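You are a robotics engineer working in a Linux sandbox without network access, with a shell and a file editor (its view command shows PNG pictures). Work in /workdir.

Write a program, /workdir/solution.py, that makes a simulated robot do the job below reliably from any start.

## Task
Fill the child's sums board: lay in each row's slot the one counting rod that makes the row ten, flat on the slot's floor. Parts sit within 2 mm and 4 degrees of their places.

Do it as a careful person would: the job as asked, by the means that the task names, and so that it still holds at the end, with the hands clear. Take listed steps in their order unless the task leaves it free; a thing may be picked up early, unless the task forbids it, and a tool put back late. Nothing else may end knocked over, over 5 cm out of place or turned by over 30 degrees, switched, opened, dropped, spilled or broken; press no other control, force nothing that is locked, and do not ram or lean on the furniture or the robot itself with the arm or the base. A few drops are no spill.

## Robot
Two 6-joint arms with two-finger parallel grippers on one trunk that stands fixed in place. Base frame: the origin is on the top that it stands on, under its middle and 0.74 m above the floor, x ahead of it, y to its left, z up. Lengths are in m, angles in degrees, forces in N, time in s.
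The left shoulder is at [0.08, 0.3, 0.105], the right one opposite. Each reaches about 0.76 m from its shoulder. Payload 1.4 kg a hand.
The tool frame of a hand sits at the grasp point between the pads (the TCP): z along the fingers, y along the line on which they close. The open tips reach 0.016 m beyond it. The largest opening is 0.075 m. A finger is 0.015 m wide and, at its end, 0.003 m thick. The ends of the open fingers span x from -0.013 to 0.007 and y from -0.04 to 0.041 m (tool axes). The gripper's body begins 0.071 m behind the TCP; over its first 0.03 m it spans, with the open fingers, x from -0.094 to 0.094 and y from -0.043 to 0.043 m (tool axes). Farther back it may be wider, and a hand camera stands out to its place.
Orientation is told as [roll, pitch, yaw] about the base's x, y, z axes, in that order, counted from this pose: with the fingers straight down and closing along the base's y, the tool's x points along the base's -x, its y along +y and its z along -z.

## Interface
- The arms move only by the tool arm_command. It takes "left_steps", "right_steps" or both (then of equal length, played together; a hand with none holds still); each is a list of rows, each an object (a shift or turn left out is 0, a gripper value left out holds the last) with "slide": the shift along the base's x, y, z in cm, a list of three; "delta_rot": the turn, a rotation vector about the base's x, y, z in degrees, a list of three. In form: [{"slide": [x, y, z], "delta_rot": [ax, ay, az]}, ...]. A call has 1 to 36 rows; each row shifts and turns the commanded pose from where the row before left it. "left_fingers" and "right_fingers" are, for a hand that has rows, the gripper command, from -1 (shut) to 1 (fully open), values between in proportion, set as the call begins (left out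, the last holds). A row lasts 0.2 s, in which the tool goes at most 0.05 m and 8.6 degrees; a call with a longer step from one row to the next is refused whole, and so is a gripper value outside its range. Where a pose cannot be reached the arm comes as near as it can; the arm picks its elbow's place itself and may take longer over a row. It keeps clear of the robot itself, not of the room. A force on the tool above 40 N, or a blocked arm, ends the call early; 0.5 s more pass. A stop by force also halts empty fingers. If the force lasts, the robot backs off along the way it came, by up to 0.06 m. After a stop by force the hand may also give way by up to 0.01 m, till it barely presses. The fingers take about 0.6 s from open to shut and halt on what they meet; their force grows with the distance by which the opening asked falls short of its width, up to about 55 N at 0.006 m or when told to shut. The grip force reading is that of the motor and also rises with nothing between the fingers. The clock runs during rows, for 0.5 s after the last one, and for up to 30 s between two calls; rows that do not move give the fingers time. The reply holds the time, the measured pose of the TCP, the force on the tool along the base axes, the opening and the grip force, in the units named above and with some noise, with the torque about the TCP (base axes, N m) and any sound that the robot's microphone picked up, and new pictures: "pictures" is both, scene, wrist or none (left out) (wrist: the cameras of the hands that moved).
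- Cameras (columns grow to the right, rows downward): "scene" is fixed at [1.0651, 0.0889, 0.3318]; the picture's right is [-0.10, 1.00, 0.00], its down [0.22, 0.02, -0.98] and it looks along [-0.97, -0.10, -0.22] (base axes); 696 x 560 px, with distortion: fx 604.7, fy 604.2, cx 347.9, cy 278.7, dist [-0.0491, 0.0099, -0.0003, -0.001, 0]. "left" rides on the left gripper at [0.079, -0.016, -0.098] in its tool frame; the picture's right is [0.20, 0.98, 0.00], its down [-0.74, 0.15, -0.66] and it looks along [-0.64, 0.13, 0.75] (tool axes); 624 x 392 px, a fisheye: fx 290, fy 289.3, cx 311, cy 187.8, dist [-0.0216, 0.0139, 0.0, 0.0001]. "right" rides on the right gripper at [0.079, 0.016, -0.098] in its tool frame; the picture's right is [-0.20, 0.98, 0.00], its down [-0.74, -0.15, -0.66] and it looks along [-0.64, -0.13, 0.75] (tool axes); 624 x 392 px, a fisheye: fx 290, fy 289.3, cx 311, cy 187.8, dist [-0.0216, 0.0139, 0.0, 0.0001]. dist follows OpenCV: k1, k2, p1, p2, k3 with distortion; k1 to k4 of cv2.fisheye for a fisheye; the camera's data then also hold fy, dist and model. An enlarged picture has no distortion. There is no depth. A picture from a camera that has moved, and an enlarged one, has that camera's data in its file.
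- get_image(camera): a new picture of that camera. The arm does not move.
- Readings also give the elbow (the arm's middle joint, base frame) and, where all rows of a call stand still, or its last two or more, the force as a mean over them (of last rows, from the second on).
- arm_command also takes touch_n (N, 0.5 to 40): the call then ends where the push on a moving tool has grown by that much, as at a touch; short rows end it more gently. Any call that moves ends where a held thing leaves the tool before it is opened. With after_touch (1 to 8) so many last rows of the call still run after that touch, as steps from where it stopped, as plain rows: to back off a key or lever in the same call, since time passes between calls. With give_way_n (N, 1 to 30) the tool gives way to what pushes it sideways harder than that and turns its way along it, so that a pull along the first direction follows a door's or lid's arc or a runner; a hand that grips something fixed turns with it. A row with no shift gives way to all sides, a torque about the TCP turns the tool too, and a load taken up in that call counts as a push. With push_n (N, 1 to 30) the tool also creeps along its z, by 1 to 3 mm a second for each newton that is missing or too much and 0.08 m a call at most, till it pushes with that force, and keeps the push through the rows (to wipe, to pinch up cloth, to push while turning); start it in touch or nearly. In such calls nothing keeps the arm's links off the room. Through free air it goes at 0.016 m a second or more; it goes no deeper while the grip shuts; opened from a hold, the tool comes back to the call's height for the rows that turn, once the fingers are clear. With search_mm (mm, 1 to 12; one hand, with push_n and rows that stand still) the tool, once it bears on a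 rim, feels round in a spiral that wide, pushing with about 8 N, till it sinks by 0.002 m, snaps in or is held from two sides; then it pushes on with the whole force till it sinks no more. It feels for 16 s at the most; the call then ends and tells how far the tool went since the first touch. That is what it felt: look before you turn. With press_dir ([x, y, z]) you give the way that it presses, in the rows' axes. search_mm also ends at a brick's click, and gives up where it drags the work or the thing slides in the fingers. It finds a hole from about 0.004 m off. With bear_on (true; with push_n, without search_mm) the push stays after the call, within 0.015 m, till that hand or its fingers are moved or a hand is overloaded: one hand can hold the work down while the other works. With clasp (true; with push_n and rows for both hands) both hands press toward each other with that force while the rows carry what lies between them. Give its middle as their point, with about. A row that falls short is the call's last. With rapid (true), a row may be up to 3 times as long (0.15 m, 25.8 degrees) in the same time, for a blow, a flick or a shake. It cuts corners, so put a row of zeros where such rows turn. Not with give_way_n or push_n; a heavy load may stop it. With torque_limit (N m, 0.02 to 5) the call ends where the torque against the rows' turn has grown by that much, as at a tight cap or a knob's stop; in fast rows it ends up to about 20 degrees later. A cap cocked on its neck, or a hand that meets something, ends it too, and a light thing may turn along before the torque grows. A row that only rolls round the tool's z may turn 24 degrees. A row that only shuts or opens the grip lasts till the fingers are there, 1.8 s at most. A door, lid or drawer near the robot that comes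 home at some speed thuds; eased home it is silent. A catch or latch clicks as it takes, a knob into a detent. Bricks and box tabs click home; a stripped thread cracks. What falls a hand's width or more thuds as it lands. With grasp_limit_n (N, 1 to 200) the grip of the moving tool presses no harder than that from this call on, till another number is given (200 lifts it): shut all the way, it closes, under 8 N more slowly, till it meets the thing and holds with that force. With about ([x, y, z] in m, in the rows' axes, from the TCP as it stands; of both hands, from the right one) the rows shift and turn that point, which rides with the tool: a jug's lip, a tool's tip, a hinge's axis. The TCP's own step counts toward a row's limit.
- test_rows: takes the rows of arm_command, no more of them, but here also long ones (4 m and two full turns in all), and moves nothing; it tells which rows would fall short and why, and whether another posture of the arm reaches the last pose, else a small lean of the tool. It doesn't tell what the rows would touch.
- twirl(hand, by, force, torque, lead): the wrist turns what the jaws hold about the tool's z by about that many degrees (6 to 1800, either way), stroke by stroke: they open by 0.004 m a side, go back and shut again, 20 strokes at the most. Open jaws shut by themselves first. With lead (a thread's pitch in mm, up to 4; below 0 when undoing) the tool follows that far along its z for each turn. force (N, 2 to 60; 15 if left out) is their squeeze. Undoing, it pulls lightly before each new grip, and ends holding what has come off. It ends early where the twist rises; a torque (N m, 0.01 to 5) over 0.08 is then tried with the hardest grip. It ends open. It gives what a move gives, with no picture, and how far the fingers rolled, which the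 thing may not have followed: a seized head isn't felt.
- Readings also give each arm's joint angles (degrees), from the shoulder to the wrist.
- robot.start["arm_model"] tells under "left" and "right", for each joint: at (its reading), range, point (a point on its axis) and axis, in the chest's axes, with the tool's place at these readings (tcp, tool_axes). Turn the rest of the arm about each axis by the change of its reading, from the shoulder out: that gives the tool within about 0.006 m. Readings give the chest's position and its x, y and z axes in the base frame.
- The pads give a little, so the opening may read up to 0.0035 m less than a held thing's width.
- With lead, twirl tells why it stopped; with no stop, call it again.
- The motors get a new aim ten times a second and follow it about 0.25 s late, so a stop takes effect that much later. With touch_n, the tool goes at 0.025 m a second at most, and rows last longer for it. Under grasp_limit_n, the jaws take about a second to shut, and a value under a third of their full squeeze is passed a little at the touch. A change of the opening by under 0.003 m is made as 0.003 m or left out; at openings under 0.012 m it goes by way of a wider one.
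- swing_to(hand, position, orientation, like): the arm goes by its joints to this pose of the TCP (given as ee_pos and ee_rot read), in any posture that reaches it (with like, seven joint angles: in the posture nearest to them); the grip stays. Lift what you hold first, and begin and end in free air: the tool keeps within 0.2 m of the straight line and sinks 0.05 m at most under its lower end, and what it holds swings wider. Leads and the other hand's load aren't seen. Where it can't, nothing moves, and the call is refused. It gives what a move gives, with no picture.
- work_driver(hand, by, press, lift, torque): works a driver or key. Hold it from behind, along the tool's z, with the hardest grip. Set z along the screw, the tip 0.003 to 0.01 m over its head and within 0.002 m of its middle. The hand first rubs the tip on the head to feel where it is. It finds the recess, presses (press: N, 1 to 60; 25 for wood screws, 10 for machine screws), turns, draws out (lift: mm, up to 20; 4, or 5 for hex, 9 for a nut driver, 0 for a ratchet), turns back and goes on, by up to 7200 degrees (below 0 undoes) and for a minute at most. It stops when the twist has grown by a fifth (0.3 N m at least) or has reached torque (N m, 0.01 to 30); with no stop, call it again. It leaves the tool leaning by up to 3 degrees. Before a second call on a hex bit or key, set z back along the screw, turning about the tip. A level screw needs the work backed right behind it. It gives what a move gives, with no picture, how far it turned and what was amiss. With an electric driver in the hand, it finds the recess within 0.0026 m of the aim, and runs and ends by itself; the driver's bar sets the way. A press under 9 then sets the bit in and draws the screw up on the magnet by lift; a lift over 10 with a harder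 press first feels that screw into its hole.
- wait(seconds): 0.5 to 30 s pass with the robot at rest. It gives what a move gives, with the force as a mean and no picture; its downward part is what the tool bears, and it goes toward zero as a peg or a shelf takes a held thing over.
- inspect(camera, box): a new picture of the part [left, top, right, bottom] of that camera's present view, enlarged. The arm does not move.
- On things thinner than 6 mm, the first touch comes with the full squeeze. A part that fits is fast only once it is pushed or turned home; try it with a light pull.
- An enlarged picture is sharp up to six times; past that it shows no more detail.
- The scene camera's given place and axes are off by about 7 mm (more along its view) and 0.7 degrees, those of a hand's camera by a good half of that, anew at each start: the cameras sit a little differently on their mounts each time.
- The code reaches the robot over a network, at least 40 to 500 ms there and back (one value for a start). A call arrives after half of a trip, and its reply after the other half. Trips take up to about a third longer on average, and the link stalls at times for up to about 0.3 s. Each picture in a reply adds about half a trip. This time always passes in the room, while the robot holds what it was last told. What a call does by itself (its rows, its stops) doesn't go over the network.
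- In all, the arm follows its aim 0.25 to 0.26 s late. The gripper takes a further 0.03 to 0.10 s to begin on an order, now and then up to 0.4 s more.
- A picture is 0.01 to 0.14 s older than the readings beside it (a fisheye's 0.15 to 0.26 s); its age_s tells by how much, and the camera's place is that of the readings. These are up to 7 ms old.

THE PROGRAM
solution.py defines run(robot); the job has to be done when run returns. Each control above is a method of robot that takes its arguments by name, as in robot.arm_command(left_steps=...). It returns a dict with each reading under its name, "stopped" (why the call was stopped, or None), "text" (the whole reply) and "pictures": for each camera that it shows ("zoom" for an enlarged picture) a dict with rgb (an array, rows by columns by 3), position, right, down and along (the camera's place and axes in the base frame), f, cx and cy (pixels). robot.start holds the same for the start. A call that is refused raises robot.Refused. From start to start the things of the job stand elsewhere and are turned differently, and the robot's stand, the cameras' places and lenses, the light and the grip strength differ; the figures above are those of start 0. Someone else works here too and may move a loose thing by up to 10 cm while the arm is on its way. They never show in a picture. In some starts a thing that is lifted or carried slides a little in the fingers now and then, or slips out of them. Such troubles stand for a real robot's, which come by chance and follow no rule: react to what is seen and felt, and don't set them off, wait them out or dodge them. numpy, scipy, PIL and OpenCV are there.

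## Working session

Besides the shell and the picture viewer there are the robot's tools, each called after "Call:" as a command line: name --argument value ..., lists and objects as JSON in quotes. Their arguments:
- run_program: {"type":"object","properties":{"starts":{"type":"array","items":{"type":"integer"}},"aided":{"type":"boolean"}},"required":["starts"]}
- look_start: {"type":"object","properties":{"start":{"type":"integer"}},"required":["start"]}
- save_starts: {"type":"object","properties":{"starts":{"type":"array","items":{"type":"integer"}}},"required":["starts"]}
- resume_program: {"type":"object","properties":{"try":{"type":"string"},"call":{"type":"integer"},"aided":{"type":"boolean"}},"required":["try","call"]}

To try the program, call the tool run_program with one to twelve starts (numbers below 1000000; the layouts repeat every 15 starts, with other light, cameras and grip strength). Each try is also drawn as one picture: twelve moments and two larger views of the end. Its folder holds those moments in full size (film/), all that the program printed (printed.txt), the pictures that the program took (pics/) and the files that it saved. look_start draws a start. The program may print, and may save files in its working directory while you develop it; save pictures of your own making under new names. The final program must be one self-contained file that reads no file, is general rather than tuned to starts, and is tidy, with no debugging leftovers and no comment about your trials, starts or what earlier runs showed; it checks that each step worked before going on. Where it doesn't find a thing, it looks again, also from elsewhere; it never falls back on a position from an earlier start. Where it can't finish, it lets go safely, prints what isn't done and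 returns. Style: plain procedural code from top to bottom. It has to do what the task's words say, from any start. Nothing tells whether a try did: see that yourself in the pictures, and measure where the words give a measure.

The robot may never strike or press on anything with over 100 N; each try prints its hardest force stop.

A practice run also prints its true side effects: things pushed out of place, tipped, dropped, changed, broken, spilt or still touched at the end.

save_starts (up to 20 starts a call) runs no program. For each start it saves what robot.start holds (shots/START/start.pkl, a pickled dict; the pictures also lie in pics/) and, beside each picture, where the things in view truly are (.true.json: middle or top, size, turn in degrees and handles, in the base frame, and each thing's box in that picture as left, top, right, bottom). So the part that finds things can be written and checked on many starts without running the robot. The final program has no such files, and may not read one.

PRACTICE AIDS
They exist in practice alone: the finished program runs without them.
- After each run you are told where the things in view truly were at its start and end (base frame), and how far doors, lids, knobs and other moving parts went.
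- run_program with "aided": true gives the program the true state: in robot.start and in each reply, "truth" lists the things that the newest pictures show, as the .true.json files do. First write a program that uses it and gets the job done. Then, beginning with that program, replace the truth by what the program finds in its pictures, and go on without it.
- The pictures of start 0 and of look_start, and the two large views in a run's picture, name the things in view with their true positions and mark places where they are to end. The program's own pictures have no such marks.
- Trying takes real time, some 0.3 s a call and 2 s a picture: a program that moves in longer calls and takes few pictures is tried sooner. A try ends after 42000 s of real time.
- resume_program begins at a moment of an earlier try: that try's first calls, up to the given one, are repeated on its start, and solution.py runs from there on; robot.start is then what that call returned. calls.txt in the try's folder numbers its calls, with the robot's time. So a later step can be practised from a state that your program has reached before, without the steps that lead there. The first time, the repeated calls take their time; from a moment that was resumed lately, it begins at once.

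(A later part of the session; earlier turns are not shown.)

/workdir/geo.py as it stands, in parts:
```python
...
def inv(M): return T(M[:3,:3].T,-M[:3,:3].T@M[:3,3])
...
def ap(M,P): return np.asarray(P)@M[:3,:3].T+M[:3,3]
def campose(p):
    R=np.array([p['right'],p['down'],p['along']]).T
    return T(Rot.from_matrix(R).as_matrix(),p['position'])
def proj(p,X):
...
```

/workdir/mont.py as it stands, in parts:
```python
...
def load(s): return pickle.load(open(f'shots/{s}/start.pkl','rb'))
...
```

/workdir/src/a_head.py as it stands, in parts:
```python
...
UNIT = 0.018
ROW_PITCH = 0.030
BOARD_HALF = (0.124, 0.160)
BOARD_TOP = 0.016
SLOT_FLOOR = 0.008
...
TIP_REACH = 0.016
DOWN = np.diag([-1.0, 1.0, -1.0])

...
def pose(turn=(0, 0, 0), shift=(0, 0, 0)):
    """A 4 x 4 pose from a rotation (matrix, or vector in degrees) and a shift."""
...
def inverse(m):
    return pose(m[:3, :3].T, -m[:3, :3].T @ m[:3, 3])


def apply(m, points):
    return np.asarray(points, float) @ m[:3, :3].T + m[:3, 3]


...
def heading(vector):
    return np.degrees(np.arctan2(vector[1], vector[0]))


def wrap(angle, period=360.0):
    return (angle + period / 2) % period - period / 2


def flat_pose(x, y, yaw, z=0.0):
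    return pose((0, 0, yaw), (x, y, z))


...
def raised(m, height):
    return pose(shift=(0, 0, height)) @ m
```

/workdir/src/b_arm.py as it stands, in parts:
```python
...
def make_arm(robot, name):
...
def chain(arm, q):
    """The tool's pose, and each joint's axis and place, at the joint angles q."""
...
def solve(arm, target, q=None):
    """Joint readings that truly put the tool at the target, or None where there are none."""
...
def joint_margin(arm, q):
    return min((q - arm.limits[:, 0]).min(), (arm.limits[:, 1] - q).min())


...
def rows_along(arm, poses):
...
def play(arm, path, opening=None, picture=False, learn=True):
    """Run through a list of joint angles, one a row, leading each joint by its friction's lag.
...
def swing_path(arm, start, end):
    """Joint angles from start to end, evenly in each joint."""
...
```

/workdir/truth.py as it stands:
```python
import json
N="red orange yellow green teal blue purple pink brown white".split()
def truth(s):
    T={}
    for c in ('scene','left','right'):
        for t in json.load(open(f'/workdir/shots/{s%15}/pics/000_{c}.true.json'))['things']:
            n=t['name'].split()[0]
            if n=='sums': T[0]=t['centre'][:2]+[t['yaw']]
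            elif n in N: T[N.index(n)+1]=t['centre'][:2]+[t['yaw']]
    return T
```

```bash
cd /workdir; cat > t_reach.py <<'E'
import pickle
from truth import truth
exec(open('src/a_head.py').read()+open('src/b_arm.py').read())
np.set_printoptions(precision=0,suppress=True,linewidth=200)
for s in range(15):
    rb=Record(start=pickle.load(open(f'shots/{s}/start.pkl','rb')));T=truth(s);B=flat_pose(*T[0])
    arms=[make_arm(rb,h) for h in('left','right')];line=''
    for k in range(10,0,-1):
        best=[]
        for a in arms:
          for pitch in (0,-12,12,-25,25):
            def ok(M,f,z):
                G=M@pose((0,0,180*f))@pose(np.diag([1.,-1,-1]))@pose((0,pitch,0))
                q=solve(a,raised(G,z))
                return -99 if q is None else joint_margin(a,q)
            S=B@pose(shift=(.09-k*.009,(5.5-k)*.03,0));R=flat_pose(*T[k])
            for f in(0,1):
              for g in (0,1):
                p,d=ok(R,f,.023),ok(S,g,.04)
                best.append((min(p,d,9)-abs(pitch)*.1-(f!=g)*1,a.name[0],pitch,f,g,round(p),round(d)))
        b=max(best)
        if b[0]<9: line+=f' {k}:{b[1:]}'
    print(s,line)
a=arms[0]
for r in(.15,.2,.3,.35,.4,.45,.5,.55,.6):
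    print(r,[ (lambda q: None if q is None else q[1:4].round().tolist())(solve(a,pose((0,0,-90))@pose(DOWN)+np.array([[0,0,0,.06+r],[0,0,0,.3],[0,0,0,z],[0,0,0,0]]))) for z in(.023,.06,.1)])
E
python3 t_reach.py
```

```text
0  10:('r', -12, 1, 1, 34, 22)
1  8:('l', -12, 1, 1, 17, 34)
2  4:('l', 0, 0, 1, 20, 32)
3  8:('l', 12, 0, 0, 8, 29) 1:('l', 0, 0, 1, 33, 32)
4  8:('l', -12, 1, 1, 13, 32)
5  10:('r', -25, 1, 1, 41, 33) 7:('r', -12, 1, 1, 37, 21) 4:('r', -12, 1, 1, 32, 26) 2:('l', 0, 0, 0, 8, 32)
6  10:('r', 0, 1, 1, 37, 9)
7 
8  8:('l', 12, 0, 0, 12, 19) 5:('l', 0, 0, 1, 36, 31) 4:('l', 0, 0, 1, 31, 32)
9  4:('l', -12, 0, 0, 27, 25)
10 
11  10:('r', -12, 1, 1, 38, 21)
12 
13  8:('l', -12, 1, 1, 24, 31)
14  9:('r', -12, 1, 1, 21, 35) 8:('l', -12, 0, 0, 30, 25)
0.15 [[-22.0, 146.0, 56.0], [-25.0, 139.0, 66.0], [-26.0, 130.0, 76.0]]
0.2 [[-10.0, 138.0, 52.0], [-13.0, 131.0, 62.0], [-15.0, 123.0, 72.0]]
0.3 [[11.0, 116.0, 53.0], [9.0, 110.0, 61.0], [7.0, 103.0, 70.0]]
0.35 [[21.0, 103.0, 56.0], [19.0, 97.0, 64.0], [18.0, 90.0, 73.0]]
0.4 [[32.0, 87.0, 61.0], [30.0, 81.0, 69.0], [30.0, 73.0, 78.0]]
0.45 [[44.0, 68.0, 69.0], [43.0, 60.0, 77.0], [44.0, 49.0, 87.0]]
0.5 [[61.0, 35.0, 83.0], None, None]
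0.55 [None, None, None]
0.6 [None, None, None]
```

```bash
cd /workdir; python3 -c "
from geo import *
ims=[]
for s in (0,14,10,12,2,3,4,9,13):
    p=pickle.load(open(f'shots/{s}/start.pkl','rb'))['pictures']['scene']
    res=.0035
    U,V=np.meshgrid(np.arange(1.0,-.6,-res),np.arange(.8,-.5,-res))
    X=ap(inv(campose(p)),np.stack([V,U,U*0],-1));px=proj(p,X).astype(np.float32);px[(X[...,2]<.1)|(abs(X[...,0])>X[...,2])|(abs(X[...,1])>X[...,2])]=-9
    im=cv2.remap(p['rgb'],px[...,0],px[...,1],cv2.INTER_LINEAR);im=np.clip(im*(130/np.median(im[im>0])),0,255).astype(np.uint8)
    for y in(.3,-.3):
        for r in(.02,.3): cv2.circle(im,(int((1-y)/res),int((.8-.06)/res)),int(r/res),(255,0,0),1)
    cv2.putText(im,str(s),(5,25),0,0.8,(255,0,0),2);ims.append(im)
cv2.imwrite('v/a.png',np.vstack([np.hstack(ims[i:i+3]) for i in(0,3,6)])[...,::-1])
"
```

```text
(no output)
```

View /workdir/v/a.png

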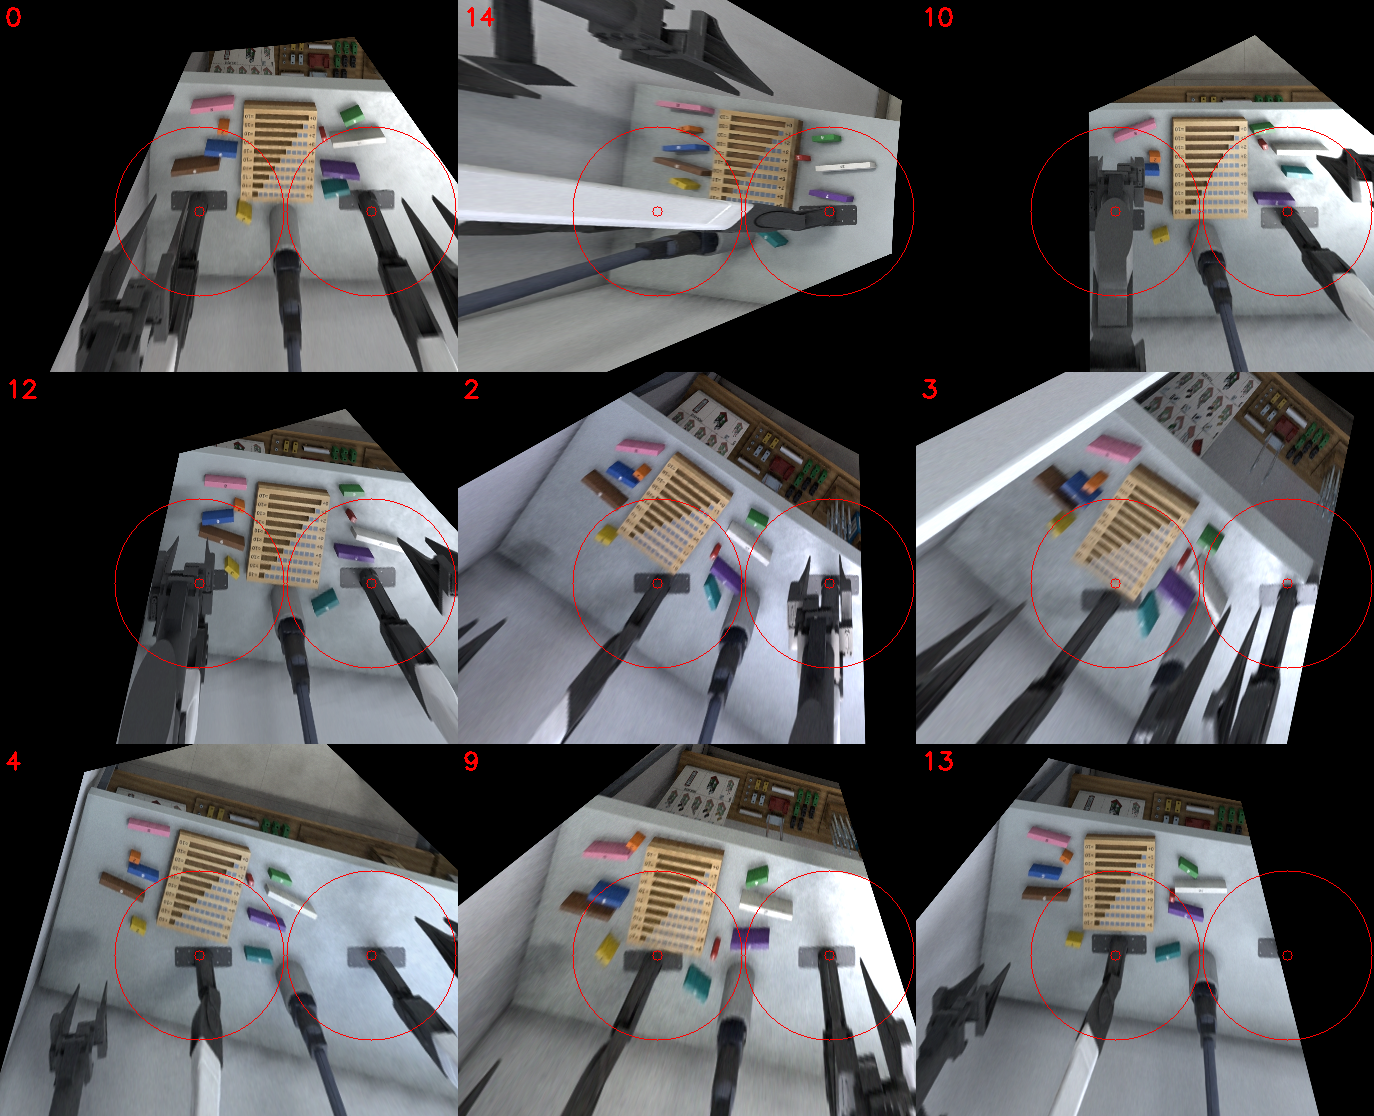

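```bash
cd /workdir
cat > src/d_plan.py <<'E'
# ---------------------------------------------------------------- choosing a grip

def slot_pose(board, size):
    """Where the rod of this size belongs."""
    return board @ pose(shift=((5 - size / 2) * UNIT, (5.5 - size) * ROW_PITCH, SLOT_FLOOR + UNIT / 2))


def grip_pose(size, turn, pitch, reach):
    """The tool in a rod's frame, with the fingertips `reach` from the end nearest the camera."""
    tips = (size * UNIT / 2 - reach, 0, -0.002 + 0.005 * abs(np.sin(np.radians(pitch))))
    return (pose((0, 0, turn)) @ pose(np.diag([1.0, -1.0, -1.0]), tips) @ pose((0, pitch, 0))
            @ pose(shift=(0.002, 0, -TIP_REACH)))


def box_distance(box, half, points):
    """Distance of points from a box with this pose and these half sizes."""
    return np.linalg.norm(np.maximum(np.abs(apply(inverse(box), points)) - half, 0), axis=-1)


def rod_half(size):
    return np.array([size, 1, 1]) * UNIT / 2


def finger_room(job, size, tool):
    """The least gap between the opened fingers and the board or another rod."""
    side = PICK_OPENING / 2
    outline = [(x, s * (side + thick), z) for s in (-1, 1)
               for x, thick, z in ((0.006, 0.003, 0.016), (-0.008, 0.003, 0.016), (0.006, 0.006, 0.006),
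                                   (-0.005, 0.006, 0.006), (-0.017, 0.006, 0.006), (-0.026, 0.009, -0.004))]
    points = apply(tool, outline)
    gaps = [box_distance(rod, rod_half(k), points).min() for k, rod in job.rods.items() if k != size]
    gaps.append(box_distance(job.board, np.r_[BOARD_HALF, BOARD_TOP], points).min())
    return min(gaps)


def strain(job, arm, tool, q=None):
    """How awkward a pose is for an arm, and its joint angles; infinite where it is out of reach."""
    q = solve(arm, tool, q)
    if q is None or joint_margin(arm, q) < 4:
        return np.inf, None
    body = apply(tool, HAND_OUTLINE)
    room = min(np.linalg.norm(body[:, :2] - place, axis=1).min() - radius for place, radius in job.posts)
    outward = np.abs(apply(inverse(job.board), body)[:, 0]).max()
    return (max(0, 14 - joint_margin(arm, q)) * 0.4 + max(0, 0.04 - room) * 150
            + max(0, outward - WORK_HALF_WIDTH) * 150), q


def grip_choices(job, size):
    """All ways to take a rod and lay it in its slot, the best first."""
    rod, slot = job.rods[size], slot_pose(job.board, size)
    quarter = 90 if size == 1 else 180
    upright = wrap(heading(rod[:3, 0]) - heading(slot[:3, 0]), quarter) - wrap(
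        heading(rod[:3, 0]) - heading(slot[:3, 0]))
    middle = min(size * UNIT / 2, MAX_REACH)
    reaches = [middle] + [r for r in (0.04, 0.025, 0.012) if middle - 0.006 > r > 0.15 * size * UNIT]
    choices = []
    for arm in job.arms:
        for pitch in (0, -8, 8, -16, 16, -24):
            laying = {}
            for turn in (0, 180):
                tool = slot @ grip_pose(size, turn, pitch, middle)
                laying[turn] = max(strain(job, arm, raised(tool, h))[0] for h in (0, 0.03))
            for turn in range(0, 360, quarter):
                for reach in reaches:
                    grip = grip_pose(size, turn, pitch, reach)
                    cost, q = strain(job, arm, rod @ grip)
                    if q is None:
                        continue
                    cost = max(cost, strain(job, arm, raised(rod @ grip, 0.03), q)[0])
                    cost += max(0, 0.006 - finger_room(job, size, rod @ grip)) * 2000
                    cost += abs(pitch) * 0.12 + (middle - reach) * 80
                    for lay_turn, lay_cost in laying.items():
                        turned = abs(wrap(turn - upright - lay_turn)) > 45
                        choices.append(Record(cost=cost + lay_cost + 3 * turned, arm=arm, turn=turn,
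                                              pitch=pitch, reach=reach, lay_turn=lay_turn))
    return sorted((c for c in choices if np.isfinite(c.cost)), key=lambda c: c.cost)


E
python3 - <<'E'
s=open('/workdir/src/a_head.py').read()
s=s.replace("DOWN = np.diag","""PICK_OPENING = 0.032
MAX_REACH = 0.055
WORK_HALF_WIDTH = 0.40
HAND_OUTLINE = [(0.094, 0, -0.098), (0.04, 0, -0.098), (0.005, 0.045, -0.075), (0.005, -0.045, -0.075),
                (-0.045, 0.045, -0.075), (-0.045, -0.045, -0.075), (-0.094, 0.045, -0.075),
                (-0.094, -0.045, -0.075), (-0.094, 0, -0.075)]
DOWN = np.diag""")
open('/workdir/src/a_head.py','w').write(s)
E
cat > x_collect.py <<'E'
import pickle
TRUTH=%TRUTH%
def run(robot):
    b=[t for t in robot.start['truth'] if t['name']=='sums board'][0]
    T=min(TRUTH,key=lambda t:np.hypot(t[0][0]-b['centre'][0],t[0][1]-b['centre'][1]))
    arms=[make_arm(robot,h) for h in('left','right')]
    job=Record(arms=arms,board=flat_pose(*T[0]),rods={k:flat_pose(*T[k],UNIT/2) for k in range(1,11)},posts=[(np.zeros(2),.015)]+[(a.base,.04) for a in arms])
    log=[]
    def go(a,q,tag,opening=None,pic=True,path=None):
        r=play(a,path or swing_path(a,a.goal,q),opening,pic)
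        r.pop('truth',None)
        print(a.name,tag,(a.q-q).round(2),r['stopped'],(a.lag).round(2).tolist() if tag[0]=='slot' else '')
        if r['stopped']: print(r['text'][:400])
        if pic:
            r2=robot.get_image(camera=a.name) if tag[0]=='x' else r
            log.append((tag,a.name,a.q.copy(),q,r))
    park=np.array([0,-10,95,85,90,0.])
    for a in arms:
        for i,az in enumerate((0,30,60)):
            go(a,park+[az,0,0,0,0,0],('survey',az),opening=(0.075,0.0,0.0)[i])
        go(a,park,('park',),pic=False,opening=PICK_OPENING)
    last=None
    for k in range(10,0,-1):
        c=grip_choices(job,k)[0];a=c.arm
        if last is not None and last is not a: go(last,park,('park',),pic=False)
        last=a
        G=job.rods[k]@grip_pose(k,c.turn,c.pitch,c.reach);S=slot_pose(job.board,k)@grip_pose(k,c.lay_turn,c.pitch,c.reach)
        print(k,a.name,round(c.cost,1),c.turn,c.pitch,c.reach,c.lay_turn)
        for tag,M in(('rod',raised(G,.045)),('slot',raised(S,.04))):
            q=solve(a,M)
            if q is None: print('no ik');continue
            t=robot.test_rows(**{a.name+'_steps':rows_along(a,[chain(a,x)[0] for x in swing_path(a,a.goal,q)[1::2]+[q,solve(a,raised(M,-.045),q)]])})['text']
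            if 'every' not in t: print('TEST',t)
            go(a,q,(tag,k))
    pickle.dump(log,open('log.pkl','wb'))
E
python3 - <<'E'
import sys;sys.path.insert(0,'/workdir')
from truth import truth
r=lambda f:open('/workdir/'+f).read()
open('/workdir/solution.py','w').write(r('src/a_head.py')+r('src/b_arm.py')+r('src/d_plan.py')+r('x_collect.py').replace('%TRUTH%',repr([truth(s) for s in range(15)])))
E
cat > t_plan.py <<'E'
import pickle,time
from truth import truth
exec(open('solution.py').read())
for s in range(15):
    rb=Record(start=pickle.load(open(f'shots/{s}/start.pkl','rb')));T=truth(s)
    arms=[make_arm(rb,h) for h in('left','right')];t=time.time()
    job=Record(arms=arms,board=flat_pose(*T[0]),rods={k:flat_pose(*T[k],UNIT/2) for k in range(1,11)},posts=[(np.zeros(2),.015)]+[(a.base,.04) for a in arms])
    o=''
    for k in range(10,0,-1):
        c=grip_choices(job,k)[0];job.rods[k]=slot_pose(job.board,k)
        o+=f' {k}{c.arm.name[0]}'+(f'({c.cost:.0f},t{c.turn}/{c.lay_turn},p{c.pitch},r{c.reach*1000:.0f})' if c.cost>1.5 else '')
    print(s,o,round(time.time()-t))
E
python3 t_plan.py
```

```text
0  10r(3,t180/180,p0,r55) 9l 8l 7r 6l 5r 4r 3l 2l 1r 3
1  10l 9l 8l(2,t180/180,p-16,r55) 7l 6l 5l 4l 3l 2l 1l 4
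2  10l 9l 8l(4,t0/0,p16,r55) 7l(4,t180/180,p16,r55) 6l 5l 4l(2,t180/180,p16,r36) 3l 2l 1l 5Traceback (most recent call last):
  File "/workdir/t_plan.py", line 10, in <module>
    c=grip_choices(job,k)[0];job.rods[k]=slot_pose(job.board,k)
      ~~~~~~~~~~~~~~~~~~~^^^
IndexError: list index out of range
```

```bash
cd /workdir; python3 - <<'E'
s=open('src/d_plan.py').read()
a=s.index('def strain');b=s.index('def grip_choices')
s=s[:a]+'''def leaned(arm, tool, angle):
    """The pose tipped about the fingertips so that the wrist comes nearer to the arm's base."""
    tips = apply(tool, (0, 0, TIP_REACH))
    out = (tips[:2] - arm.base) / np.linalg.norm(tips[:2] - arm.base)
    return pose((angle * out[1], -angle * out[0], 0), tips) @ pose(shift=-tips) @ tool


def within_reach(arm, tool, most=30, q=None):
    """Joint angles for the pose, leaned by no more than it takes, and that lean; or None."""
    for angle in range(0, most + 1, 3):
        found = solve(arm, leaned(arm, tool, angle), q)
        if found is not None and joint_margin(arm, found) >= 5:
            return found, angle
        if found is not None and found[3] < arm.limits[3, 1] - 5:
            break
    return None, 0


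def strain(job, arm, tool, most_lean):
    """How awkward a pose is for an arm; infinite where it is out of reach."""
    if np.linalg.norm(tool[:2, 3] - arm.base) > 0.66:
        return np.inf
    q, lean = within_reach(arm, tool, most_lean)
    if q is None:
        return np.inf
    body = apply(tool, HAND_OUTLINE)
    room = min(np.linalg.norm(body[:, :2] - place, axis=1).min() - radius for place, radius in job.posts)
    outward = np.abs(apply(inverse(job.board), body)[:, 0]).max()
    return (lean + max(0, 14 - joint_margin(arm, q)) * 0.3 + max(0, 0.04 - room) * 150
            + max(0, outward - WORK_HALF_WIDTH) * 150)


'''+s[b:]
s=s.replace("laying[turn] = max(strain(job, arm, raised(tool, h))[0] for h in (0, 0.03))","laying[turn] = strain(job, arm, raised(tool, 0.015), 0)")
s=s.replace('''                    cost, q = strain(job, arm, rod @ grip)
                    if q is None:
                        continue
                    cost = max(cost, strain(job, arm, raised(rod @ grip, 0.03), q)[0])
''','''                    cost = strain(job, arm, rod @ grip, 9)
''')
s=s.replace("            for turn in range(0, 360, quarter):","            if np.isinf(min(laying.values())):\n                continue\n            for turn in range(0, 360, quarter):")
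s=s.replace("(0, -8, 8, -16, 16, -24)","(0, -8, 8, -16, 16, -24, 24)")
open('src/d_plan.py','w').write(s)
s=open('x_collect.py').read().replace("q=solve(a,M)\n","q=within_reach(a,M)[0]\n").replace("solve(a,raised(M,-.045),q)","within_reach(a,raised(M,-.045),q=q)[0]")
open('x_collect.py','w').write(s)
from truth import truth
r=lambda f:open('/workdir/'+f).read()
open('/workdir/solution.py','w').write(r('src/a_head.py')+r('src/b_arm.py')+r('src/d_plan.py')+r('x_collect.py').replace('%TRUTH%',repr([truth(s) for s in range(15)])))
E
python3 t_plan.py
```

```text
0  10r 9l 8l 7r 6l 5r 4r 3l 2l 1r 6
1  10l 9l 8l 7l 6l 5l 4l 3l 2l 1l 2
2  10l 9l 8l 7l(3,t180/180,p16,r55) 6l 5l 4l(2,t180/180,p0,r36) 3l 2l 1l 2
3  10l 9l 8l(3,t0/0,p24,r55) 7l 6l 5l 4l 3l 2l 1l(3,t0/180,p0,r9) 2
4  10l 9l 8l(2,t180/180,p-8,r55) 7l 6l 5l(2,t0/0,p0,r25) 4l 3l 2l 1l 1
5  10l(3,t0/0,p-24,r55) 9l 8l 7l 6l 5l 4r 3l 2l 1l 4
6  10r 9l 8l 7r 6l 5r 4r 3l 2l 1r 7
7  10r 9l(2,t0/0,p8,r55) 8l 7r 6l 5l 4r 3l 2l 1r(2,t180/180,p0,r9) 6
8  10l 9l 8l(3,t0/0,p16,r55) 7l(2,t180/180,p16,r55) 6l 5l(4,t0/180,p-8,r45) 4l(3,t0/180,p0,r36) 3l 2l 1l 2
9  10l 9l 8l 7l 6l 5l(2,t0/0,p-8,r45) 4l 3l 2l 1l 2
10  10r(3,t0/180,p0,r55) 9l 8l 7r(3,t180/180,p0,r55) 6l 5r 4r 3l 2l 1r 7
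11  10r(2,t180/180,p0,r55) 9l 8l 7r 6l 5r(3,t180/180,p0,r45) 4r 3l 2l 1r 6
12  10r(3,t0/180,p0,r55) 9l 8l 7r 6l 5l 4r 3l 2l 1r 7
13  10l 9l 8l 7l 6l 5l(2,t0/0,p0,r45) 4l 3l 2l 1l(2,t180/180,p16,r9) 1
14  10r(3,t0/180,p0,r55) 9l 8l 7r(7,t180/180,p0,r55) 6l 5l 4r 3l 2l 1r 5
```

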